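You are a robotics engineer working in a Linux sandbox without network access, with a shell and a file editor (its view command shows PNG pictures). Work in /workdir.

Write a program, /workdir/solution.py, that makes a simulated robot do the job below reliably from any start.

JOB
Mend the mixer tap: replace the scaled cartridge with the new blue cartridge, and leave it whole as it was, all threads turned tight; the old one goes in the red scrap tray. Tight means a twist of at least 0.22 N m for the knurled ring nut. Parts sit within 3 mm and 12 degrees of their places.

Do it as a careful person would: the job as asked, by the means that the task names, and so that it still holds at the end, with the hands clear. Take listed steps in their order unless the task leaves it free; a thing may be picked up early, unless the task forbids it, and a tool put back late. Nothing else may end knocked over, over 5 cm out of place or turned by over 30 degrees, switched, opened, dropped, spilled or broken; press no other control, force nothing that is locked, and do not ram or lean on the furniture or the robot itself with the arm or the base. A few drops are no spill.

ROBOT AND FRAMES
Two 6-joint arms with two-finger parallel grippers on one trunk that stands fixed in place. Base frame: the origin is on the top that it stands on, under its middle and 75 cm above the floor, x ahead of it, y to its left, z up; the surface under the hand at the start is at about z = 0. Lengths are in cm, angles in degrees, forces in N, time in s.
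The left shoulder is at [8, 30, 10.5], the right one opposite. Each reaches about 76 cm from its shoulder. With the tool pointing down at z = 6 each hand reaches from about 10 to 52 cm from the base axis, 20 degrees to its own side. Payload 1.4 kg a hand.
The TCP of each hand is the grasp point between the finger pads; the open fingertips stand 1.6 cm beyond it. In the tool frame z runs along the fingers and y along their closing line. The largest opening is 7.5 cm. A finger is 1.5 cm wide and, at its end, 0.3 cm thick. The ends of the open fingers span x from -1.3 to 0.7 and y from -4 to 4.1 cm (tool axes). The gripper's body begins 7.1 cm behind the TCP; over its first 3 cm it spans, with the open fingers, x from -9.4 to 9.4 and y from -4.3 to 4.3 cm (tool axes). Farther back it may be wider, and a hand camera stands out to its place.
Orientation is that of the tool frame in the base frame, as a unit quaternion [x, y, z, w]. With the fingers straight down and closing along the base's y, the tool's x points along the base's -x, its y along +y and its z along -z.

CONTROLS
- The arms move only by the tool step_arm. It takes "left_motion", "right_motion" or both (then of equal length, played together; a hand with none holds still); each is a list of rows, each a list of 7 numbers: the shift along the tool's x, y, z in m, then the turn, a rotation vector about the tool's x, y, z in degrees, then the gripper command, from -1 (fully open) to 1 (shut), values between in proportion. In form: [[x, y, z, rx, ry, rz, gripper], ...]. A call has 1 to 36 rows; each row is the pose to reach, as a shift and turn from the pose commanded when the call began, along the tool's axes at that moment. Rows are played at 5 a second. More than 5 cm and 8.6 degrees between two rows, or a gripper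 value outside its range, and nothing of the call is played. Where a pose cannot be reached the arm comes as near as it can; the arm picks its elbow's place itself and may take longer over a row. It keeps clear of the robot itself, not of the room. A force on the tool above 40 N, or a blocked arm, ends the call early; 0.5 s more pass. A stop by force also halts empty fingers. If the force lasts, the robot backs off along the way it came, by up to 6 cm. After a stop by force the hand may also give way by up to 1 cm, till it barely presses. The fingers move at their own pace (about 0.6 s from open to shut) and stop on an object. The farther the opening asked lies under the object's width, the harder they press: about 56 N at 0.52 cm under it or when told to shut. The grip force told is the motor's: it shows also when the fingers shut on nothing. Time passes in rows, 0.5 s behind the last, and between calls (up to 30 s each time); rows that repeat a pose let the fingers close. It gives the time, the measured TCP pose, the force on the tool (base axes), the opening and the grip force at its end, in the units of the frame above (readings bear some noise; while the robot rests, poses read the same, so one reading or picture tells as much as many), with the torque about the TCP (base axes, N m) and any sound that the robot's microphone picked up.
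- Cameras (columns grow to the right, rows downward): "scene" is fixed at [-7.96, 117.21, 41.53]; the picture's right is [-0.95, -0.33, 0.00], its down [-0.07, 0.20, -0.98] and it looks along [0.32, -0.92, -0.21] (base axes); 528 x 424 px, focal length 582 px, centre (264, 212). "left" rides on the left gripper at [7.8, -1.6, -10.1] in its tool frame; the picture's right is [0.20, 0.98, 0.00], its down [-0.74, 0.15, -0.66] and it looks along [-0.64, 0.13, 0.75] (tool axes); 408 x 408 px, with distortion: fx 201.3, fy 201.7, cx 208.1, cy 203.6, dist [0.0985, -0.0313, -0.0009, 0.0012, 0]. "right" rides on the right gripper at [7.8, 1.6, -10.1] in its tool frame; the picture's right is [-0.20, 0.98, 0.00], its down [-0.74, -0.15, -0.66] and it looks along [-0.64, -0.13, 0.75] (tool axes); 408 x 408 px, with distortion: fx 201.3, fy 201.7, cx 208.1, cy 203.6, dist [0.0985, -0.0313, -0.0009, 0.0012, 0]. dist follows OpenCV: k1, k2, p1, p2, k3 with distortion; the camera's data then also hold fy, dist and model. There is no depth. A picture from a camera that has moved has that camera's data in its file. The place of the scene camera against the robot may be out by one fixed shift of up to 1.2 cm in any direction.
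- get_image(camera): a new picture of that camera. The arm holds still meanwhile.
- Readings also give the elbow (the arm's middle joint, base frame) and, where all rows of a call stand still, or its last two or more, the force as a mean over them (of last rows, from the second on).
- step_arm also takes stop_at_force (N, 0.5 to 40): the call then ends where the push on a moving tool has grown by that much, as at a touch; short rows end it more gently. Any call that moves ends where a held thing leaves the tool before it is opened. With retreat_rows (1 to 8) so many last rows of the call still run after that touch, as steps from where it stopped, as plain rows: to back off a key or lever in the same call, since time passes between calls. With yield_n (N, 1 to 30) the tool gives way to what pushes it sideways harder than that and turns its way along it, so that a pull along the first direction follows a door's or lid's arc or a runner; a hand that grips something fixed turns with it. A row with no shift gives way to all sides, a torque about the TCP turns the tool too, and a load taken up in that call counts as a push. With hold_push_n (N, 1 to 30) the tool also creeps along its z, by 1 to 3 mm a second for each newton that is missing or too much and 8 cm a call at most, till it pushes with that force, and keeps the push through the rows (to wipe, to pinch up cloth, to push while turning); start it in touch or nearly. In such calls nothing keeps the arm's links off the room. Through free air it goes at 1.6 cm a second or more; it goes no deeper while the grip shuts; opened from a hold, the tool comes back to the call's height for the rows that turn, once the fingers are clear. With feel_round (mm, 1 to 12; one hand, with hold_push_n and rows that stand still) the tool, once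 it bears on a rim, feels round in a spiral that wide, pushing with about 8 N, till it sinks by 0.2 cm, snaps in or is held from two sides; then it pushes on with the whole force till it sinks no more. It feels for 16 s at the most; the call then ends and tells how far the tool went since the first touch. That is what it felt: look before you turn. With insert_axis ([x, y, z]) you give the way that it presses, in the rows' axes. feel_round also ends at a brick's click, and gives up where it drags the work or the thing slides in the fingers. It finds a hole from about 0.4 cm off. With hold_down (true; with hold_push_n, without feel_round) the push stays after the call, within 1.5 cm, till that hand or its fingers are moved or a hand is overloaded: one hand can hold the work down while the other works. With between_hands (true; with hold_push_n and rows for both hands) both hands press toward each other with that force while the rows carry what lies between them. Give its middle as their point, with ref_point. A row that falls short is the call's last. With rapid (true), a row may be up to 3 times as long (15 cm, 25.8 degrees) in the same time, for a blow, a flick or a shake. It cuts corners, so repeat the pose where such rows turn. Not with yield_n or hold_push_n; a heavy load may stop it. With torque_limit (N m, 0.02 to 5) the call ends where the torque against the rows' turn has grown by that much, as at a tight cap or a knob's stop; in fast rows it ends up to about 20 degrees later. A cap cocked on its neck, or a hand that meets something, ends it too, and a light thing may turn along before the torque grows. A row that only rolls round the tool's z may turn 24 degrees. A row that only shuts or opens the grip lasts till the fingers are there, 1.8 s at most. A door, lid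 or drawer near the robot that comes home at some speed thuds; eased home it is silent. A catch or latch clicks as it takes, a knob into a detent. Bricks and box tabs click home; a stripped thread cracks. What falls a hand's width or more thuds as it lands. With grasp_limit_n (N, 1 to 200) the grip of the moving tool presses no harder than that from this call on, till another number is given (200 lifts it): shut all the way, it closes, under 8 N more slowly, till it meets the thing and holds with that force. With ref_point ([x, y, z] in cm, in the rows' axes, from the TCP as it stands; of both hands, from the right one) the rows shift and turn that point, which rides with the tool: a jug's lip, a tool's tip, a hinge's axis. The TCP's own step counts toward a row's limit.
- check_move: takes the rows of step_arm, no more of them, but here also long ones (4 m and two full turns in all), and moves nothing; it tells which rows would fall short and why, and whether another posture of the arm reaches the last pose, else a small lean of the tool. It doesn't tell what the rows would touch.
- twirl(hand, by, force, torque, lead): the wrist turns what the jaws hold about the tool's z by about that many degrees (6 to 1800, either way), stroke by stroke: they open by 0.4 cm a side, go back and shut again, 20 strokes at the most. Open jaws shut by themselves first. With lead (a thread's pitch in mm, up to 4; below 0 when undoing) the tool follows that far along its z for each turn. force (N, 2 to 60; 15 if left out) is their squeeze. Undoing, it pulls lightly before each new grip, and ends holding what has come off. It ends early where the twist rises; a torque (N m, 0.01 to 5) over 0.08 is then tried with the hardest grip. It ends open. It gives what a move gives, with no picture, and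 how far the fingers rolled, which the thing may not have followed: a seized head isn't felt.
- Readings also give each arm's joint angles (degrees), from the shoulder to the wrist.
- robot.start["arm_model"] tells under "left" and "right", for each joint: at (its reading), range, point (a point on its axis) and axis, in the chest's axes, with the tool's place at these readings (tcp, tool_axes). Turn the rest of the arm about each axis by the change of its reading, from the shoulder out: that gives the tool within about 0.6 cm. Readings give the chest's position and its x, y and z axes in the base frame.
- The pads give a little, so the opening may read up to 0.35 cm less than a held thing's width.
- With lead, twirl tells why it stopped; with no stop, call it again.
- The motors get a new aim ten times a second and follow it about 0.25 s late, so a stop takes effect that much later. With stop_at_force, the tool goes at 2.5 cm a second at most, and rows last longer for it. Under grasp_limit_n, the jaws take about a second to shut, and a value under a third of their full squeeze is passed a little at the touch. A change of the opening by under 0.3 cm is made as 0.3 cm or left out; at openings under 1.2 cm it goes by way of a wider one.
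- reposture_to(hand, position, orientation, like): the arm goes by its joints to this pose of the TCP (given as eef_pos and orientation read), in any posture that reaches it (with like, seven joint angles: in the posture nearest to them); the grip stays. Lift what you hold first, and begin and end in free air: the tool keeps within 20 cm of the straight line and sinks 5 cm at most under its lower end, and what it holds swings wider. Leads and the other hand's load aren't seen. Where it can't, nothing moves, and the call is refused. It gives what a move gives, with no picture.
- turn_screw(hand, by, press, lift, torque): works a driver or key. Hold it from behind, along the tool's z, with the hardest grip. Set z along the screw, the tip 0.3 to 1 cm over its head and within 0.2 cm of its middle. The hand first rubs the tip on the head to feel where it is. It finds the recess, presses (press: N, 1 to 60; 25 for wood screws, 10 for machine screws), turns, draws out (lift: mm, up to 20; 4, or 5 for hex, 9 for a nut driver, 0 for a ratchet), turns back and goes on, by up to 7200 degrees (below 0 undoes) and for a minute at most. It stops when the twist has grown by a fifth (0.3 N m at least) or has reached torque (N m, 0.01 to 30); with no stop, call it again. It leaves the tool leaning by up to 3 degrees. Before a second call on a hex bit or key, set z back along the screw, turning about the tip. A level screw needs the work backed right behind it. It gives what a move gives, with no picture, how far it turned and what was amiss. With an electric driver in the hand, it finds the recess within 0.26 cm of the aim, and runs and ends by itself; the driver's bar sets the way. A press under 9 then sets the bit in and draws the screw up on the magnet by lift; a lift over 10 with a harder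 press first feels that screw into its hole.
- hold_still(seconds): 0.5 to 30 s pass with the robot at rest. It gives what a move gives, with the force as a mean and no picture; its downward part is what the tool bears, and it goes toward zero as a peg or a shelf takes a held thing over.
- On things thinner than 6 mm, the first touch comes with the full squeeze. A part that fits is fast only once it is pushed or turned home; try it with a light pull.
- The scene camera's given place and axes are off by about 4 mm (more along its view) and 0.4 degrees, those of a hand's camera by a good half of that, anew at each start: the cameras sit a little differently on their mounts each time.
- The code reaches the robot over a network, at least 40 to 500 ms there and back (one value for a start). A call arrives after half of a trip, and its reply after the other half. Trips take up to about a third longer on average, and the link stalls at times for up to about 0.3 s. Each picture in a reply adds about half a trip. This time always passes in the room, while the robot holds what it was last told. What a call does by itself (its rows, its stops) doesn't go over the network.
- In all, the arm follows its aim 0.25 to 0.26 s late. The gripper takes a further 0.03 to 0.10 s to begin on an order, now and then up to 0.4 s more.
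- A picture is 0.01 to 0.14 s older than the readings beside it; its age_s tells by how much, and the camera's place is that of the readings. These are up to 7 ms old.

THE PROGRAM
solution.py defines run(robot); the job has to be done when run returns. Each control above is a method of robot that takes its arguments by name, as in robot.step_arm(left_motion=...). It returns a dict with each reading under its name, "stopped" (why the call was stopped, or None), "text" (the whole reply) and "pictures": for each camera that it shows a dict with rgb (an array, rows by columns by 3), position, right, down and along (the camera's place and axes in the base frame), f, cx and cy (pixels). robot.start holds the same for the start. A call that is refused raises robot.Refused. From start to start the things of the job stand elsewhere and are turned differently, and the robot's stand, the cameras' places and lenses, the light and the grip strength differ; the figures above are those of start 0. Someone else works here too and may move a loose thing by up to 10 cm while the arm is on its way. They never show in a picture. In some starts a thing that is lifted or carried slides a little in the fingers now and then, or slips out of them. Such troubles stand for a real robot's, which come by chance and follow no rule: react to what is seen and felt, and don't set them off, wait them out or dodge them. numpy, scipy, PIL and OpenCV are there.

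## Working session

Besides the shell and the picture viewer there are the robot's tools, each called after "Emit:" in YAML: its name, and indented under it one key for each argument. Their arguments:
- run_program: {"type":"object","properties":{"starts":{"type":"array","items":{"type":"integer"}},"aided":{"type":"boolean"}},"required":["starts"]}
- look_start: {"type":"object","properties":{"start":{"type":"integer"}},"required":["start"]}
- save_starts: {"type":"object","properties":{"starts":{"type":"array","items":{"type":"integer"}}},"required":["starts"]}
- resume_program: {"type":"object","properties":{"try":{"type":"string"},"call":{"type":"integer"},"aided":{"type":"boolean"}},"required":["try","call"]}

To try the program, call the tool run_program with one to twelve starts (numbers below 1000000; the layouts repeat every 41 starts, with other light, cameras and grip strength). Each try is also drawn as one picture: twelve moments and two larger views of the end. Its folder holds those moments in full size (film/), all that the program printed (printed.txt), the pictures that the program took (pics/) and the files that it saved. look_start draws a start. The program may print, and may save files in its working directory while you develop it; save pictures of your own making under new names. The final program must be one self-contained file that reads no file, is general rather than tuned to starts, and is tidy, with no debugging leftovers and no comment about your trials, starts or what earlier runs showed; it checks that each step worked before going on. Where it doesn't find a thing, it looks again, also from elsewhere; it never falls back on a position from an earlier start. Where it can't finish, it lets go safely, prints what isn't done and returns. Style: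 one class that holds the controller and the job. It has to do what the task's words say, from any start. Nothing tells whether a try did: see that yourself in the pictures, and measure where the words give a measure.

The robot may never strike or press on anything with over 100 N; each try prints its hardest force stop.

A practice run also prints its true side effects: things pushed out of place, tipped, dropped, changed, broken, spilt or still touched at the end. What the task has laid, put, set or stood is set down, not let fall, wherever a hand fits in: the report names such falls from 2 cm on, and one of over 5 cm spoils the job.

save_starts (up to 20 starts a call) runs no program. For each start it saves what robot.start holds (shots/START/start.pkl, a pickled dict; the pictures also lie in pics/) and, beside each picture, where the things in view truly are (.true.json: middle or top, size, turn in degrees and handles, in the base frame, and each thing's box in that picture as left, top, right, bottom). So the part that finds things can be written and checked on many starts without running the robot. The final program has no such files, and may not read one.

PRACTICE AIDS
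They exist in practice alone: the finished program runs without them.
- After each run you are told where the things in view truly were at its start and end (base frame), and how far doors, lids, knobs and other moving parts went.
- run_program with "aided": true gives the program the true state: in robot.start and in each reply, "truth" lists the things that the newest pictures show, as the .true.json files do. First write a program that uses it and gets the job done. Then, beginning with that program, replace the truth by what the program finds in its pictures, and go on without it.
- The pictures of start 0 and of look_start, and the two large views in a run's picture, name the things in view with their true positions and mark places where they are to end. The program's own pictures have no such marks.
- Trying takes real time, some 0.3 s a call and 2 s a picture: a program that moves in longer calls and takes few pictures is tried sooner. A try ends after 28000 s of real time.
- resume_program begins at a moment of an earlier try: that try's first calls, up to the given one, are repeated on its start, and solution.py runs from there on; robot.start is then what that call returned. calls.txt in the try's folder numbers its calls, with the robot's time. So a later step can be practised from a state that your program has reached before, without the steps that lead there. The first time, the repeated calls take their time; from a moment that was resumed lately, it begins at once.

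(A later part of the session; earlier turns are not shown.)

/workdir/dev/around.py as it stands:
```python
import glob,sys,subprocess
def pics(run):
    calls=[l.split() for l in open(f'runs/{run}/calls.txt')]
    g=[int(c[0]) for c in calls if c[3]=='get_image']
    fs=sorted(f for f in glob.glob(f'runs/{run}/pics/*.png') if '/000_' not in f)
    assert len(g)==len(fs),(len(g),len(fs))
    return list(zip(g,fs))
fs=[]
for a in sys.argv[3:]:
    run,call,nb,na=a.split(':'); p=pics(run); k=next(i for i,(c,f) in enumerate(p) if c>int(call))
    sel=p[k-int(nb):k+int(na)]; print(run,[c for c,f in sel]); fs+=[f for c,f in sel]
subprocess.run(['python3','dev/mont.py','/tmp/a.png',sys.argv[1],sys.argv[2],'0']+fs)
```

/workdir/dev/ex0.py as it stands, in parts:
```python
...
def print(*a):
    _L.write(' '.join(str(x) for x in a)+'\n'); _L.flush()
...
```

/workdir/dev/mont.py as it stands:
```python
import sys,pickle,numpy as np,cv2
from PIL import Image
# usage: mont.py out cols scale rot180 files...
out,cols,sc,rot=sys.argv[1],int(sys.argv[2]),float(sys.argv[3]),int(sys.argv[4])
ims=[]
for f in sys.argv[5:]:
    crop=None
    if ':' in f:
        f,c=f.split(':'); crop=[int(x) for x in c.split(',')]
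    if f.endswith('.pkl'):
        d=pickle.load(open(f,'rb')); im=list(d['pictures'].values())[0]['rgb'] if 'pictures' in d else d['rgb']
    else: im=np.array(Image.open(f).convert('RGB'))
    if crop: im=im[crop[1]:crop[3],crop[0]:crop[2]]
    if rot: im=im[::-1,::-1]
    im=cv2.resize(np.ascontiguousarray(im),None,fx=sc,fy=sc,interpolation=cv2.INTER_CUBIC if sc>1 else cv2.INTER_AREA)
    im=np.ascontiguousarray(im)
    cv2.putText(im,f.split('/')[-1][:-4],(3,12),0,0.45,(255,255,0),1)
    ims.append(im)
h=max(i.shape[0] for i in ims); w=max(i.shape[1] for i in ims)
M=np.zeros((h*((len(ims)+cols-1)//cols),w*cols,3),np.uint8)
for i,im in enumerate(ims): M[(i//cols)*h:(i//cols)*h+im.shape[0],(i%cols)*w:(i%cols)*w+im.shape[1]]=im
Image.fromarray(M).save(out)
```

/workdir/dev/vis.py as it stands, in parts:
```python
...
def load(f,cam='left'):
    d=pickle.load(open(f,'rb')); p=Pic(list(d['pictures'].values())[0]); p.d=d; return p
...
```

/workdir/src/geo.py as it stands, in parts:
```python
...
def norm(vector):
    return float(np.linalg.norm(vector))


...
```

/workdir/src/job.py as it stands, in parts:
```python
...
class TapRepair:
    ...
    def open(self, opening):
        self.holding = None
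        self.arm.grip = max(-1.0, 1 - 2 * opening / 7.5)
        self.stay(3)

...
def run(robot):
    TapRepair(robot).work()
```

Emit:
run_program:
  starts: [576984,636777,411788,952158,553672,119550,262260,917928,361233,610520,659248,974939]

```text
start 576984: the program ran to its end; ended at 1378 s after 771 calls; force stops 0; side effects: none; picture: runs/052_start576984/film.png
truly, at the start (base frame, cm): mixer tap middle [27.9, 12.4, 4.9], turned -79.0 degrees; blue cartridge middle [37.0, 33.6, 4.5], turned -96.0 degrees; dome cover middle [29.5, 12.8, 9.6], turned -79.0 degrees; mixer lever middle [26.8, 12.2, 13.2], turned -79.0 degrees; red scrap tray top [29.6, -9.0, 0.4], turned -105.0 degrees; spare parts board middle [30.9, 40.3, 0.6], turned -96.0 degrees; mixer tap leaflet middle [58.3, 14.1, 13.3], turned -90.0 degrees; red scrap tray middle [29.6, -9.0, 1.1], turned -105.0 degrees
truly, at the end (base frame, cm): mixer tap middle [27.9, 12.4, 4.9], turned -79.0 degrees; dome cover middle [29.5, 12.8, 9.6], turned -79.0 degrees; mixer lever middle [26.8, 12.2, 13.2], turned -78.0 degrees; scaled cartridge middle [28.7, -7.2, 3.8], turned -105.0 degrees; red scrap tray top [29.6, -9.0, 0.4], turned -105.0 degrees; spare parts board middle [30.9, 40.3, 0.6], turned -96.0 degrees
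The tap is mended, and the old cartridge is in the tray.

start 636777: the program ran to its end; ended at 1102 s after 733 calls; force stops 0; side effects: none; picture: runs/052_start636777/film.png
truly, at the start (base frame, cm): mixer tap middle [34.0, 14.8, 4.9], turned -112.0 degrees; blue cartridge middle [39.3, 38.1, 4.5], turned -86.0 degrees; dome cover middle [35.6, 14.2, 9.6], turned -112.0 degrees; mixer lever middle [33.0, 15.2, 13.2], turned -112.0 degrees; red scrap tray top [29.5, -9.4, 0.4], turned -87.0 degrees; spare parts board middle [32.1, 43.6, 0.6], turned -86.0 degrees; mixer tap leaflet middle [57.3, 12.8, 13.3], turned -90.0 degrees; red scrap tray middle [29.5, -9.4, 1.1], turned -87.0 degrees
truly, at the end (base frame, cm): mixer tap middle [34.0, 14.8, 4.9], turned -112.0 degrees; dome cover middle [35.6, 14.2, 9.6], turned -113.0 degrees; mixer lever middle [33.0, 15.2, 13.2], turned -111.0 degrees; scaled cartridge middle [29.0, -7.5, 3.8], turned -178.0 degrees; red scrap tray top [29.5, -9.4, 0.4], turned -87.0 degrees; spare parts board middle [32.1, 43.6, 0.6], turned -86.0 degrees; mixer tap leaflet middle [57.3, 12.8, 13.3], turned -90.0 degrees
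The tap is mended, and the old cartridge is in the tray.

start 411788: the program ran to its end; ended at 1322 s after 748 calls; force stops 0; side effects: none; picture: runs/052_start411788/film.png
truly, at the start (base frame, cm): mixer tap middle [25.8, 6.4, 4.9], turned -64.0 degrees; blue cartridge middle [39.7, 29.1, 4.5], turned -77.0 degrees; dome cover middle [27.3, 7.1, 9.6], turned -64.0 degrees; mixer lever middle [24.8, 5.9, 13.2], turned -64.0 degrees; red scrap tray top [30.0, -20.2, 0.4], turned -124.0 degrees; spare parts board middle [31.7, 33.3, 0.6], turned -77.0 degrees; red scrap tray middle [30.0, -20.2, 1.1], turned -124.0 degrees; mixer tap leaflet middle [57.5, 7.5, 13.3], turned -90.0 degrees
truly, at the end (base frame, cm): mixer tap middle [25.8, 6.4, 4.9], turned -64.0 degrees; dome cover middle [27.4, 7.1, 9.6], turned -65.0 degrees; mixer lever middle [24.9, 5.9, 13.2], turned -64.0 degrees; scaled cartridge middle [29.8, -20.8, 3.8], turned -92.0 degrees; red scrap tray top [30.0, -20.2, 0.4], turned -124.0 degrees; spare parts board middle [31.7, 33.3, 0.6], turned -77.0 degrees
The tap is mended, and the old cartridge is in the tray.

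start 952158: the program ran to its end; ended at 1308 s after 748 calls; force stops 0; side effects: none; picture: runs/052_start952158/film.png
truly, at the start (base frame, cm): mixer tap middle [20.9, -0.9, 4.9], turned -84.0 degrees; blue cartridge middle [38.1, 17.2, 4.5], turned -89.0 degrees; dome cover middle [22.6, -0.7, 9.6], turned -84.0 degrees; mixer lever middle [19.8, -1.0, 13.2], turned -84.0 degrees; red scrap tray top [28.5, -26.2, 0.4], turned -109.0 degrees; spare parts board middle [31.2, 23.1, 0.6], turned -89.0 degrees; red scrap tray middle [28.5, -26.2, 1.1], turned -109.0 degrees; mixer tap leaflet middle [57.4, -2.9, 13.3], turned -85.0 degrees
truly, at the end (base frame, cm): mixer tap middle [20.9, -0.9, 4.9], turned -84.0 degrees; dome cover middle [22.6, -0.7, 9.6], turned -79.0 degrees; mixer lever middle [19.8, -1.0, 13.2], turned -84.0 degrees; scaled cartridge middle [27.8, -26.6, 3.8], turned -124.0 degrees; red scrap tray top [28.5, -26.2, 0.4], turned -109.0 degrees; spare parts board middle [31.2, 23.1, 0.6], turned -89.0 degrees
The tap is mended, and the old cartridge is in the tray.

start 553672: the program ran to its end; ended at 1071 s after 786 calls; force stops 0; side effects: none; picture: runs/052_start553672/film.png
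truly, at the start (base frame, cm): mixer tap middle [23.4, 3.0, 4.9], turned -145.0 degrees; blue cartridge middle [38.2, 27.6, 4.5], turned -89.0 degrees; dome cover middle [24.3, 1.6, 9.6], turned -145.0 degrees; mixer lever middle [22.7, 3.9, 13.2], turned -145.0 degrees; red scrap tray top [33.8, -23.5, 0.4], turned -124.0 degrees; spare parts board middle [31.3, 33.5, 0.6], turned -89.0 degrees; red scrap tray middle [33.8, -23.5, 1.1], turned -124.0 degrees; mixer tap leaflet middle [57.1, 7.7, 13.3], turned -91.0 degrees
truly, at the end (base frame, cm): mixer tap middle [23.4, 3.0, 4.9], turned -145.0 degrees; dome cover middle [24.3, 1.6, 9.6], turned -145.0 degrees; mixer lever middle [22.7, 3.8, 13.2], turned -144.0 degrees; scaled cartridge middle [33.6, -24.0, 3.8], turned 175.0 degrees; red scrap tray top [33.8, -23.5, 0.4], turned -124.0 degrees; spare parts board middle [31.3, 33.5, 0.6], turned -89.0 degrees
The tap is mended, and the old cartridge is in the tray.

start 119550: the program ran to its end; ended at 1064 s after 716 calls; force stops 0; side effects: none; picture: runs/052_start119550/film.png
truly, at the start (base frame, cm): mixer tap middle [30.0, 12.7, 4.9], turned -86.0 degrees; blue cartridge middle [38.1, 35.4, 4.5], turned -68.0 degrees; red collar ring middle [31.7, 12.9, 11.2], turned -86.0 degrees; dome cover middle [31.7, 12.9, 9.6], turned -86.0 degrees; mixer lever middle [28.9, 12.7, 13.2], turned -86.0 degrees; spare parts board middle [29.5, 38.4, 0.6], turned -68.0 degrees; mixer tap leaflet middle [57.2, 16.2, 13.3], turned -92.0 degrees; red scrap tray middle [31.3, -13.4, 1.1], turned -85.0 degrees
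truly, at the end (base frame, cm): mixer tap middle [30.0, 12.7, 4.9], turned -86.0 degrees; dome cover middle [31.7, 12.9, 9.6], turned -86.0 degrees; mixer lever middle [29.0, 12.6, 13.2], turned -85.0 degrees; spare parts board middle [29.5, 38.3, 0.6], turned -68.0 degrees; mixer tap leaflet middle [57.2, 16.2, 13.3], turned -92.0 degrees
The tap is mended, and the old cartridge is in the tray.

start 262260: the program ran to its end; ended at 1329 s after 862 calls; force stops 0; side effects: none; picture: runs/052_start262260/film.png
truly, at the start (base frame, cm): mixer tap middle [31.0, 15.4, 4.9], turned -92.0 degrees; blue cartridge middle [36.5, 34.9, 4.5], turned -93.0 degrees; red collar ring middle [32.7, 15.4, 11.2], turned -92.0 degrees; dome cover middle [32.7, 15.4, 9.6], turned -92.0 degrees; mixer lever middle [29.9, 15.5, 13.2], turned -92.0 degrees; spare parts board middle [30.0, 41.1, 0.6], turned -93.0 degrees; mixer tap leaflet middle [58.2, 20.5, 13.3], turned -92.0 degrees; red scrap tray middle [36.2, -7.1, 1.1], turned -87.0 degrees
truly, at the end (base frame, cm): mixer tap middle [31.0, 15.4, 4.9], turned -92.0 degrees; red collar ring middle [32.7, 15.4, 11.2], turned -93.0 degrees; dome cover middle [32.7, 15.4, 9.6], turned -92.0 degrees; mixer lever middle [29.9, 15.4, 13.2], turned -91.0 degrees; scaled cartridge middle [34.6, -5.6, 3.8], turned -88.0 degrees; red scrap tray top [36.2, -7.1, 0.4], turned -87.0 degrees; spare parts board middle [30.0, 41.1, 0.6], turned -93.0 degrees; mixer tap leaflet middle [58.2, 20.5, 13.3], turned -92.0 degrees
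The tap is mended, and the old cartridge is in the tray.

start 917928: the program ran to its end; ended at 981 s after 691 calls; force stops 0; side effects: none; picture: runs/052_start917928/film.png
truly, at the start (base frame, cm): mixer tap middle [32.1, 18.5, 4.9], turned -70.0 degrees; blue cartridge middle [40.5, 36.6, 4.5], turned -89.0 degrees; red collar ring middle [33.7, 19.1, 11.2], turned -70.0 degrees; dome cover middle [33.7, 19.1, 9.6], turned -70.0 degrees; mixer lever middle [31.0, 18.1, 13.2], turned -70.0 degrees; spare parts board middle [33.6, 42.5, 0.6], turned -89.0 degrees; mixer tap leaflet middle [58.2, 19.5, 13.3], turned -94.0 degrees; red scrap tray middle [35.2, -7.4, 1.1], turned -111.0 degrees
truly, at the end (base frame, cm): mixer tap middle [32.1, 18.5, 4.9], turned -70.0 degrees; dome cover middle [33.7, 19.1, 9.6], turned -70.0 degrees; mixer lever middle [31.0, 18.1, 13.2], turned -69.0 degrees; spare parts board middle [33.6, 42.5, 0.6], turned -89.0 degrees; mixer tap leaflet middle [58.2, 19.5, 13.3], turned -94.0 degrees
The tap is mended, and the old cartridge is in the tray.

start 361233: the program ran to its end; ended at 965 s after 698 calls; force stops 0; side effects: none; picture: runs/052_start361233/film.png
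truly, at the start (base frame, cm): mixer tap middle [25.3, 5.5, 4.9], turned -97.0 degrees; blue cartridge middle [38.6, 27.3, 4.5], turned -78.0 degrees; dome cover middle [27.0, 5.3, 9.6], turned -97.0 degrees; mixer lever middle [24.2, 5.6, 13.2], turned -97.0 degrees; red scrap tray top [26.7, -16.3, 0.4], turned -56.0 degrees; spare parts board middle [30.6, 31.7, 0.6], turned -78.0 degrees; red scrap tray middle [26.7, -16.3, 1.1], turned -56.0 degrees; mixer tap leaflet middle [58.1, 0.6, 13.3], turned -94.0 degrees
truly, at the end (base frame, cm): mixer tap middle [25.3, 5.5, 4.9], turned -97.0 degrees; dome cover middle [27.0, 5.3, 9.6], turned -98.0 degrees; mixer lever middle [24.2, 5.6, 13.2], turned -97.0 degrees; scaled cartridge middle [26.0, -14.3, 3.8], turned -148.0 degrees; red scrap tray top [26.7, -16.3, 0.4], turned -56.0 degrees; spare parts board middle [30.6, 31.7, 0.6], turned -78.0 degrees
The tap is mended, and the old cartridge is in the tray.

start 610520: the program ran to its end; ended at 1035 s after 745 calls; force stops 0; side effects: none; picture: runs/052_start610520/film.png
truly, at the start (base frame, cm): mixer tap middle [25.5, 4.4, 4.9], turned -36.0 degrees; blue cartridge middle [36.8, 29.4, 4.5], turned -94.0 degrees; dome cover middle [26.5, 5.8, 9.6], turned -36.0 degrees; mixer lever middle [24.8, 3.5, 13.2], turned -36.0 degrees; red scrap tray top [28.7, -19.5, 0.4], turned -83.0 degrees; spare parts board middle [30.4, 35.8, 0.6], turned -94.0 degrees; red scrap tray middle [28.7, -19.5, 1.1], turned -83.0 degrees; mixer tap leaflet middle [51.1, -0.7, 13.3], turned -92.0 degrees
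truly, at the end (base frame, cm): mixer tap middle [25.5, 4.4, 4.9], turned -36.0 degrees; dome cover middle [26.5, 5.8, 9.6], turned -37.0 degrees; mixer lever middle [24.8, 3.6, 13.2], turned -36.0 degrees; spare parts board middle [30.4, 35.8, 0.6], turned -94.0 degrees
The tap is mended, and the old cartridge is in the tray.

start 659248: the program ran to its end; ended at 1012 s after 729 calls; force stops 0; side effects: none; picture: runs/052_start659248/film.png
truly, at the start (base frame, cm): mixer tap middle [20.7, 6.3, 4.9], turned -121.0 degrees; blue cartridge middle [39.4, 29.0, 4.5], turned -87.0 degrees; dome cover middle [22.2, 5.5, 9.6], turned -121.0 degrees; mixer lever middle [19.8, 6.9, 13.2], turned -121.0 degrees; red scrap tray top [29.3, -22.5, 0.4], turned -98.0 degrees; spare parts board middle [32.3, 34.6, 0.6], turned -87.0 degrees; red scrap tray middle [29.3, -22.5, 1.1], turned -98.0 degrees; mixer tap leaflet middle [58.0, 10.7, 13.3], turned -92.0 degrees
truly, at the end (base frame, cm): mixer tap middle [20.7, 6.3, 4.9], turned -121.0 degrees; dome cover middle [22.2, 5.4, 9.6], turned -125.0 degrees; mixer lever middle [19.8, 6.8, 13.2], turned -120.0 degrees; scaled cartridge middle [28.7, -23.2, 3.8], turned -159.0 degrees; red scrap tray top [29.3, -22.5, 0.4], turned -98.0 degrees; spare parts board middle [32.3, 34.6, 0.6], turned -87.0 degrees
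The tap is mended, and the old cartridge is in the tray.

start 974939: the program ran to its end; ended at 992 s after 723 calls; force stops 0; side effects: none; picture: runs/052_start974939/film.png
truly, at the start (base frame, cm): mixer tap middle [30.4, 15.0, 4.9], turned -64.0 degrees; blue cartridge middle [36.5, 39.3, 4.5], turned -102.0 degrees; red collar ring middle [32.0, 15.8, 11.2], turned -64.0 degrees; dome cover middle [32.0, 15.8, 9.6], turned -64.0 degrees; mixer lever middle [29.5, 14.6, 13.2], turned -64.0 degrees; red scrap tray top [30.2, -8.5, 0.4], turned -78.0 degrees; mixer tap leaflet middle [56.8, 15.6, 13.3], turned -91.0 degrees; spare parts board middle [31.1, 46.5, 0.6], turned -102.0 degrees; red scrap tray middle [30.2, -8.5, 1.1], turned -78.0 degrees
truly, at the end (base frame, cm): mixer tap middle [30.5, 15.1, 4.9], turned -64.0 degrees; red collar ring middle [32.0, 15.8, 11.2], turned -62.0 degrees; dome cover middle [32.0, 15.8, 9.6], turned -63.0 degrees; mixer lever middle [29.5, 14.5, 13.2], turned -64.0 degrees; scaled cartridge middle [29.1, -6.7, 3.8], turned -47.0 degrees; red scrap tray top [30.2, -8.5, 0.4], turned -78.0 degrees; spare parts board middle [31.1, 46.5, 0.6], turned -102.0 degrees; mixer tap leaflet middle [56.8, 15.6, 13.3], turned -91.0 degrees
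The tap is mended, and the old cartridge is in the tray.
```

```bash
cd /workdir && python3 - <<'E'
import glob,json,numpy as np,subprocess
fs=[]
for s in [576984, 636777, 411788, 952158, 553672, 119550, 262260, 917928, 361233, 610520, 659248, 974939]:
    r=f'runs/052_start{s}'
    calls=[l.split() for l in open(r+'/calls.txt')]
    t=np.array([float(c[1]) for c in calls]); d=np.diff(t)
    print(s,'gaps',[(int(calls[i+1][0]),round(d[i])) for i in np.where(d>10)[0] if i>36],'other',[(c[0],c[3]) for c in calls if c[3] not in('step_arm','get_image')])
    fs.append(glob.glob(r+'/film/10_*')[0]+':20,120,420,424')
subprocess.run(['python3','dev/mont.py','/tmp/a.png','4','1','0']+fs)
E
```

```text
576984 gaps [(59, 11), (66, 20), (675, 14)] other [('56', 'reposture_to'), ('665', 'reposture_to')]
636777 gaps [(308, 10)] other []
411788 gaps [] other []
952158 gaps [] other []
553672 gaps [] other []
119550 gaps [] other []
262260 gaps [] other []
917928 gaps [(298, 10)] other []
361233 gaps [] other []
610520 gaps [(679, 13), (687, 12)] other []
659248 gaps [] other []
974939 gaps [(307, 10)] other []
```

View /tmp/a.png

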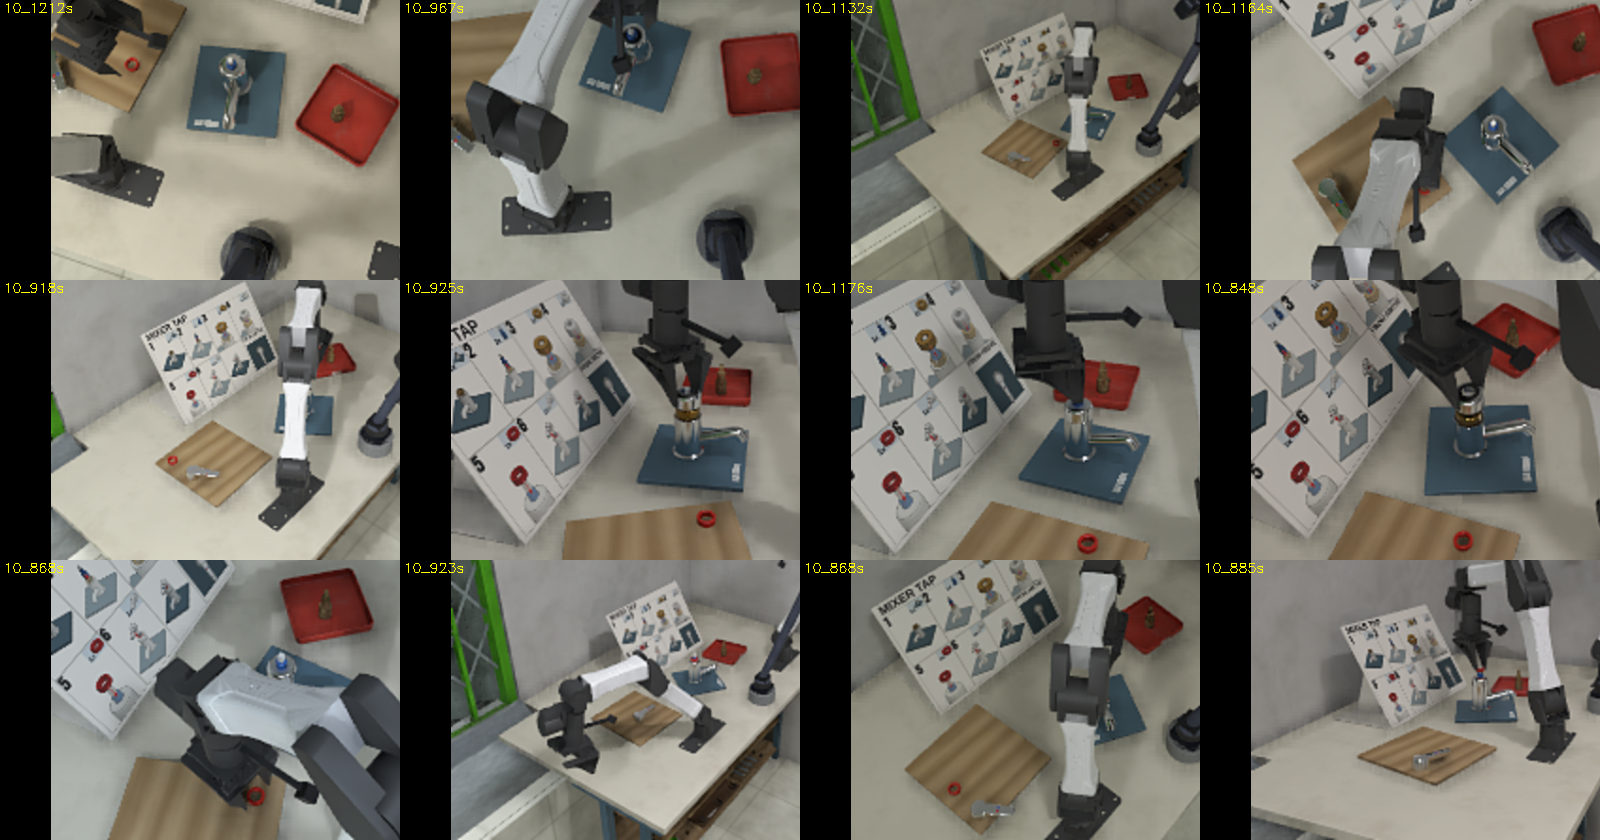

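```bash
cd /workdir && python3 dev/around.py 6 0.6 052_start576984:56:3:3 052_start576984:665:3:3 052_start610520:679:3:3 && cp /tmp/a.png /tmp/b.png && python3 - <<'E'
import glob,json,numpy as np,subprocess
fs=[]
for s in [576984, 636777, 411788, 952158, 553672, 119550, 262260, 917928, 361233, 610520, 659248, 974939]:
    P=sorted(glob.glob(f'runs/052_start{s}/pics/*_left.png'))[1:]
    pos=np.array([json.load(open(p[:-3]+'json'))['position'] for p in P])
    low=pos[:,2]<20
    visits=[i for i in range(1,len(P)) if low[i] and not low[i-1]]
    print(s,len(P),'low visits',visits)
    k=visits[-1]-1
    while np.linalg.norm(pos[k,:2]-pos[-1,:2])>12 or pos[k,2]<24: k-=1
    fs.append(P[k]+':110,50,310,250')
subprocess.run(['python3','dev/mont.py','/tmp/a.png','6','1.2','0']+fs)
E
```

```text
052_start576984 [44, 50, 52, 58, 60, 62]
052_start576984 [643, 654, 661, 667, 669, 671]
052_start610520 [674, 676, 678, 680, 682, 684]
576984 129 low visits [21, 25, 31, 37, 49, 56, 59, 71, 88, 99, 106, 116]
636777 123 low visits [16, 22, 28, 40, 47, 50, 60, 76, 98, 112]
411788 112 low visits [16, 22, 28, 40, 50, 60, 76, 86, 101]
952158 109 low visits [17, 23, 29, 41, 55, 71, 82, 93]
553672 125 low visits [17, 23, 29, 41, 56, 77, 87, 101]
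119550 113 low visits [17, 23, 29, 41, 48, 51, 62, 79, 91, 103]
262260 159 low visits [16, 22, 28, 40, 47, 50, 61, 88, 134, 146]
917928 110 low visits [16, 22, 28, 40, 47, 50, 63, 79, 89, 99]
361233 110 low visits [17, 23, 29, 41, 48, 51, 61, 78, 90, 100]
610520 127 low visits [16, 22, 28, 40, 44, 48, 51, 61, 81, 92, 107, 116]
659248 106 low visits [17, 23, 29, 41, 53, 69, 84, 96]
974939 118 low visits [16, 22, 28, 40, 47, 50, 60, 76, 88, 101, 106]
```

View /tmp/b.png

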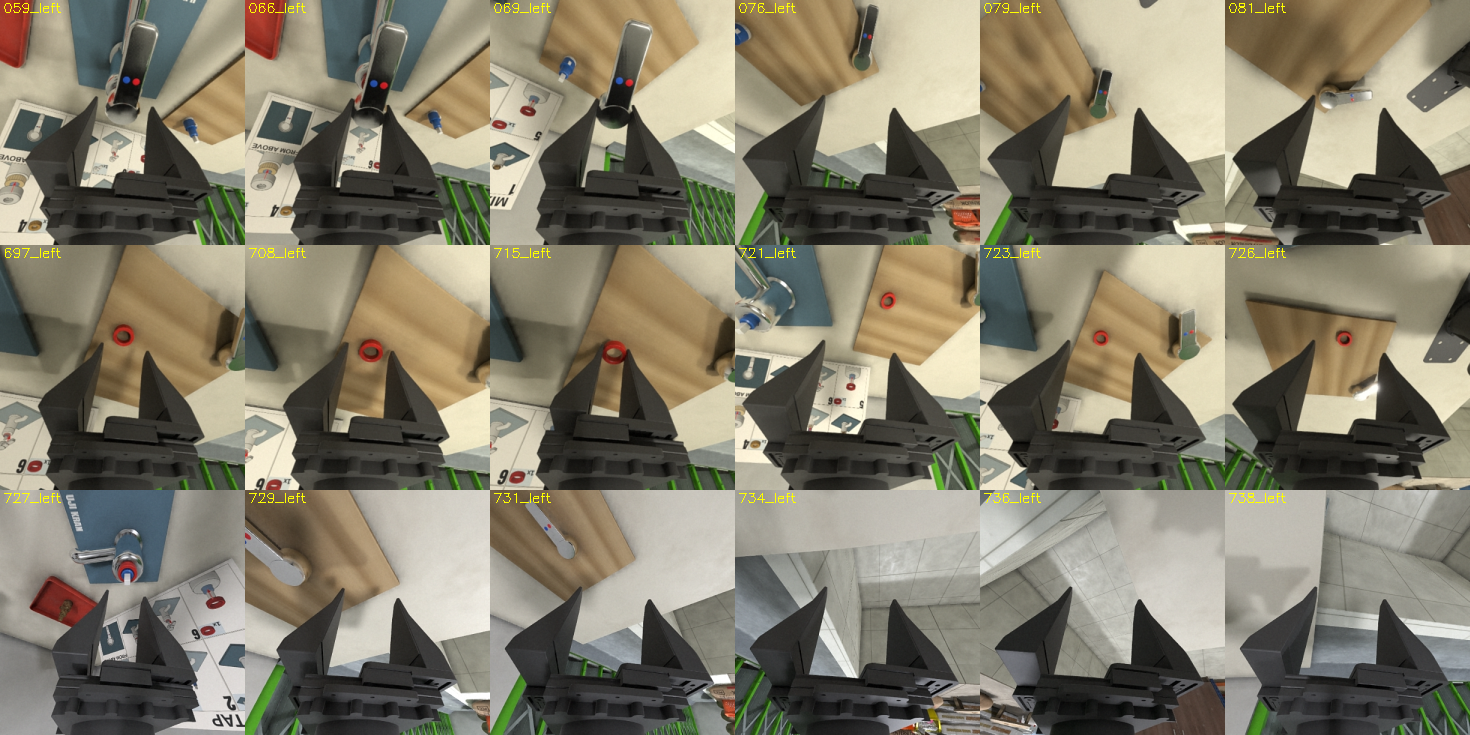

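View /tmp/a.png

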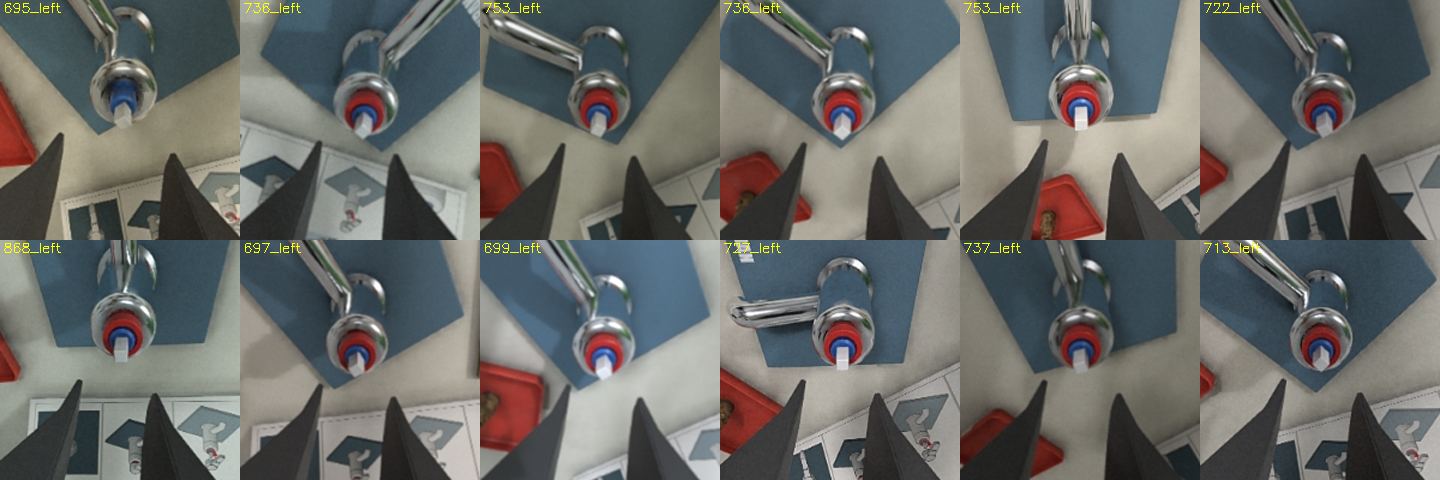

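```bash
cd /workdir && python3 - <<'E'
import glob,subprocess
P=sorted(glob.glob('runs/052_start576984/pics/*_left.png'))[1:]
Q=sorted(glob.glob('runs/052_start262260/pics/*_left.png'))[1:]
fs=[P[i] for i in (116,118,119,120,124,128)]+[Q[i] for i in (86,92,104,116,128,130)]
subprocess.run(['python3','dev/mont.py','/tmp/a.png','6','1.1','0']+[f+':100,40,320,260' for f in fs])
E
cmp solution.py runs/052_start974939/solution.py && echo same
```

```text
same
```

View /tmp/a.png

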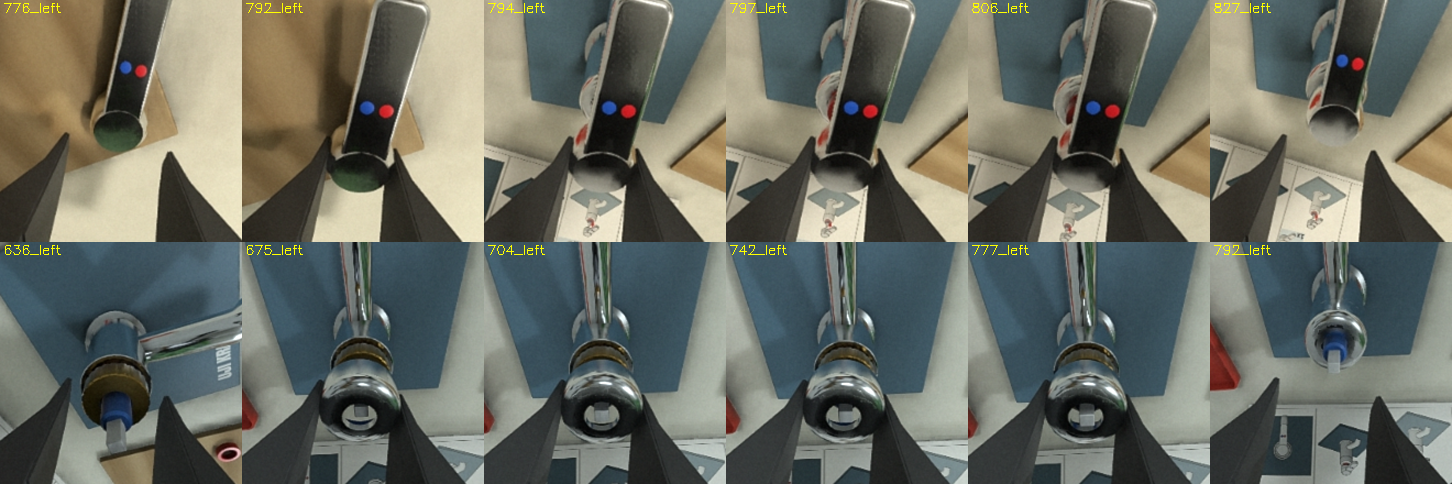

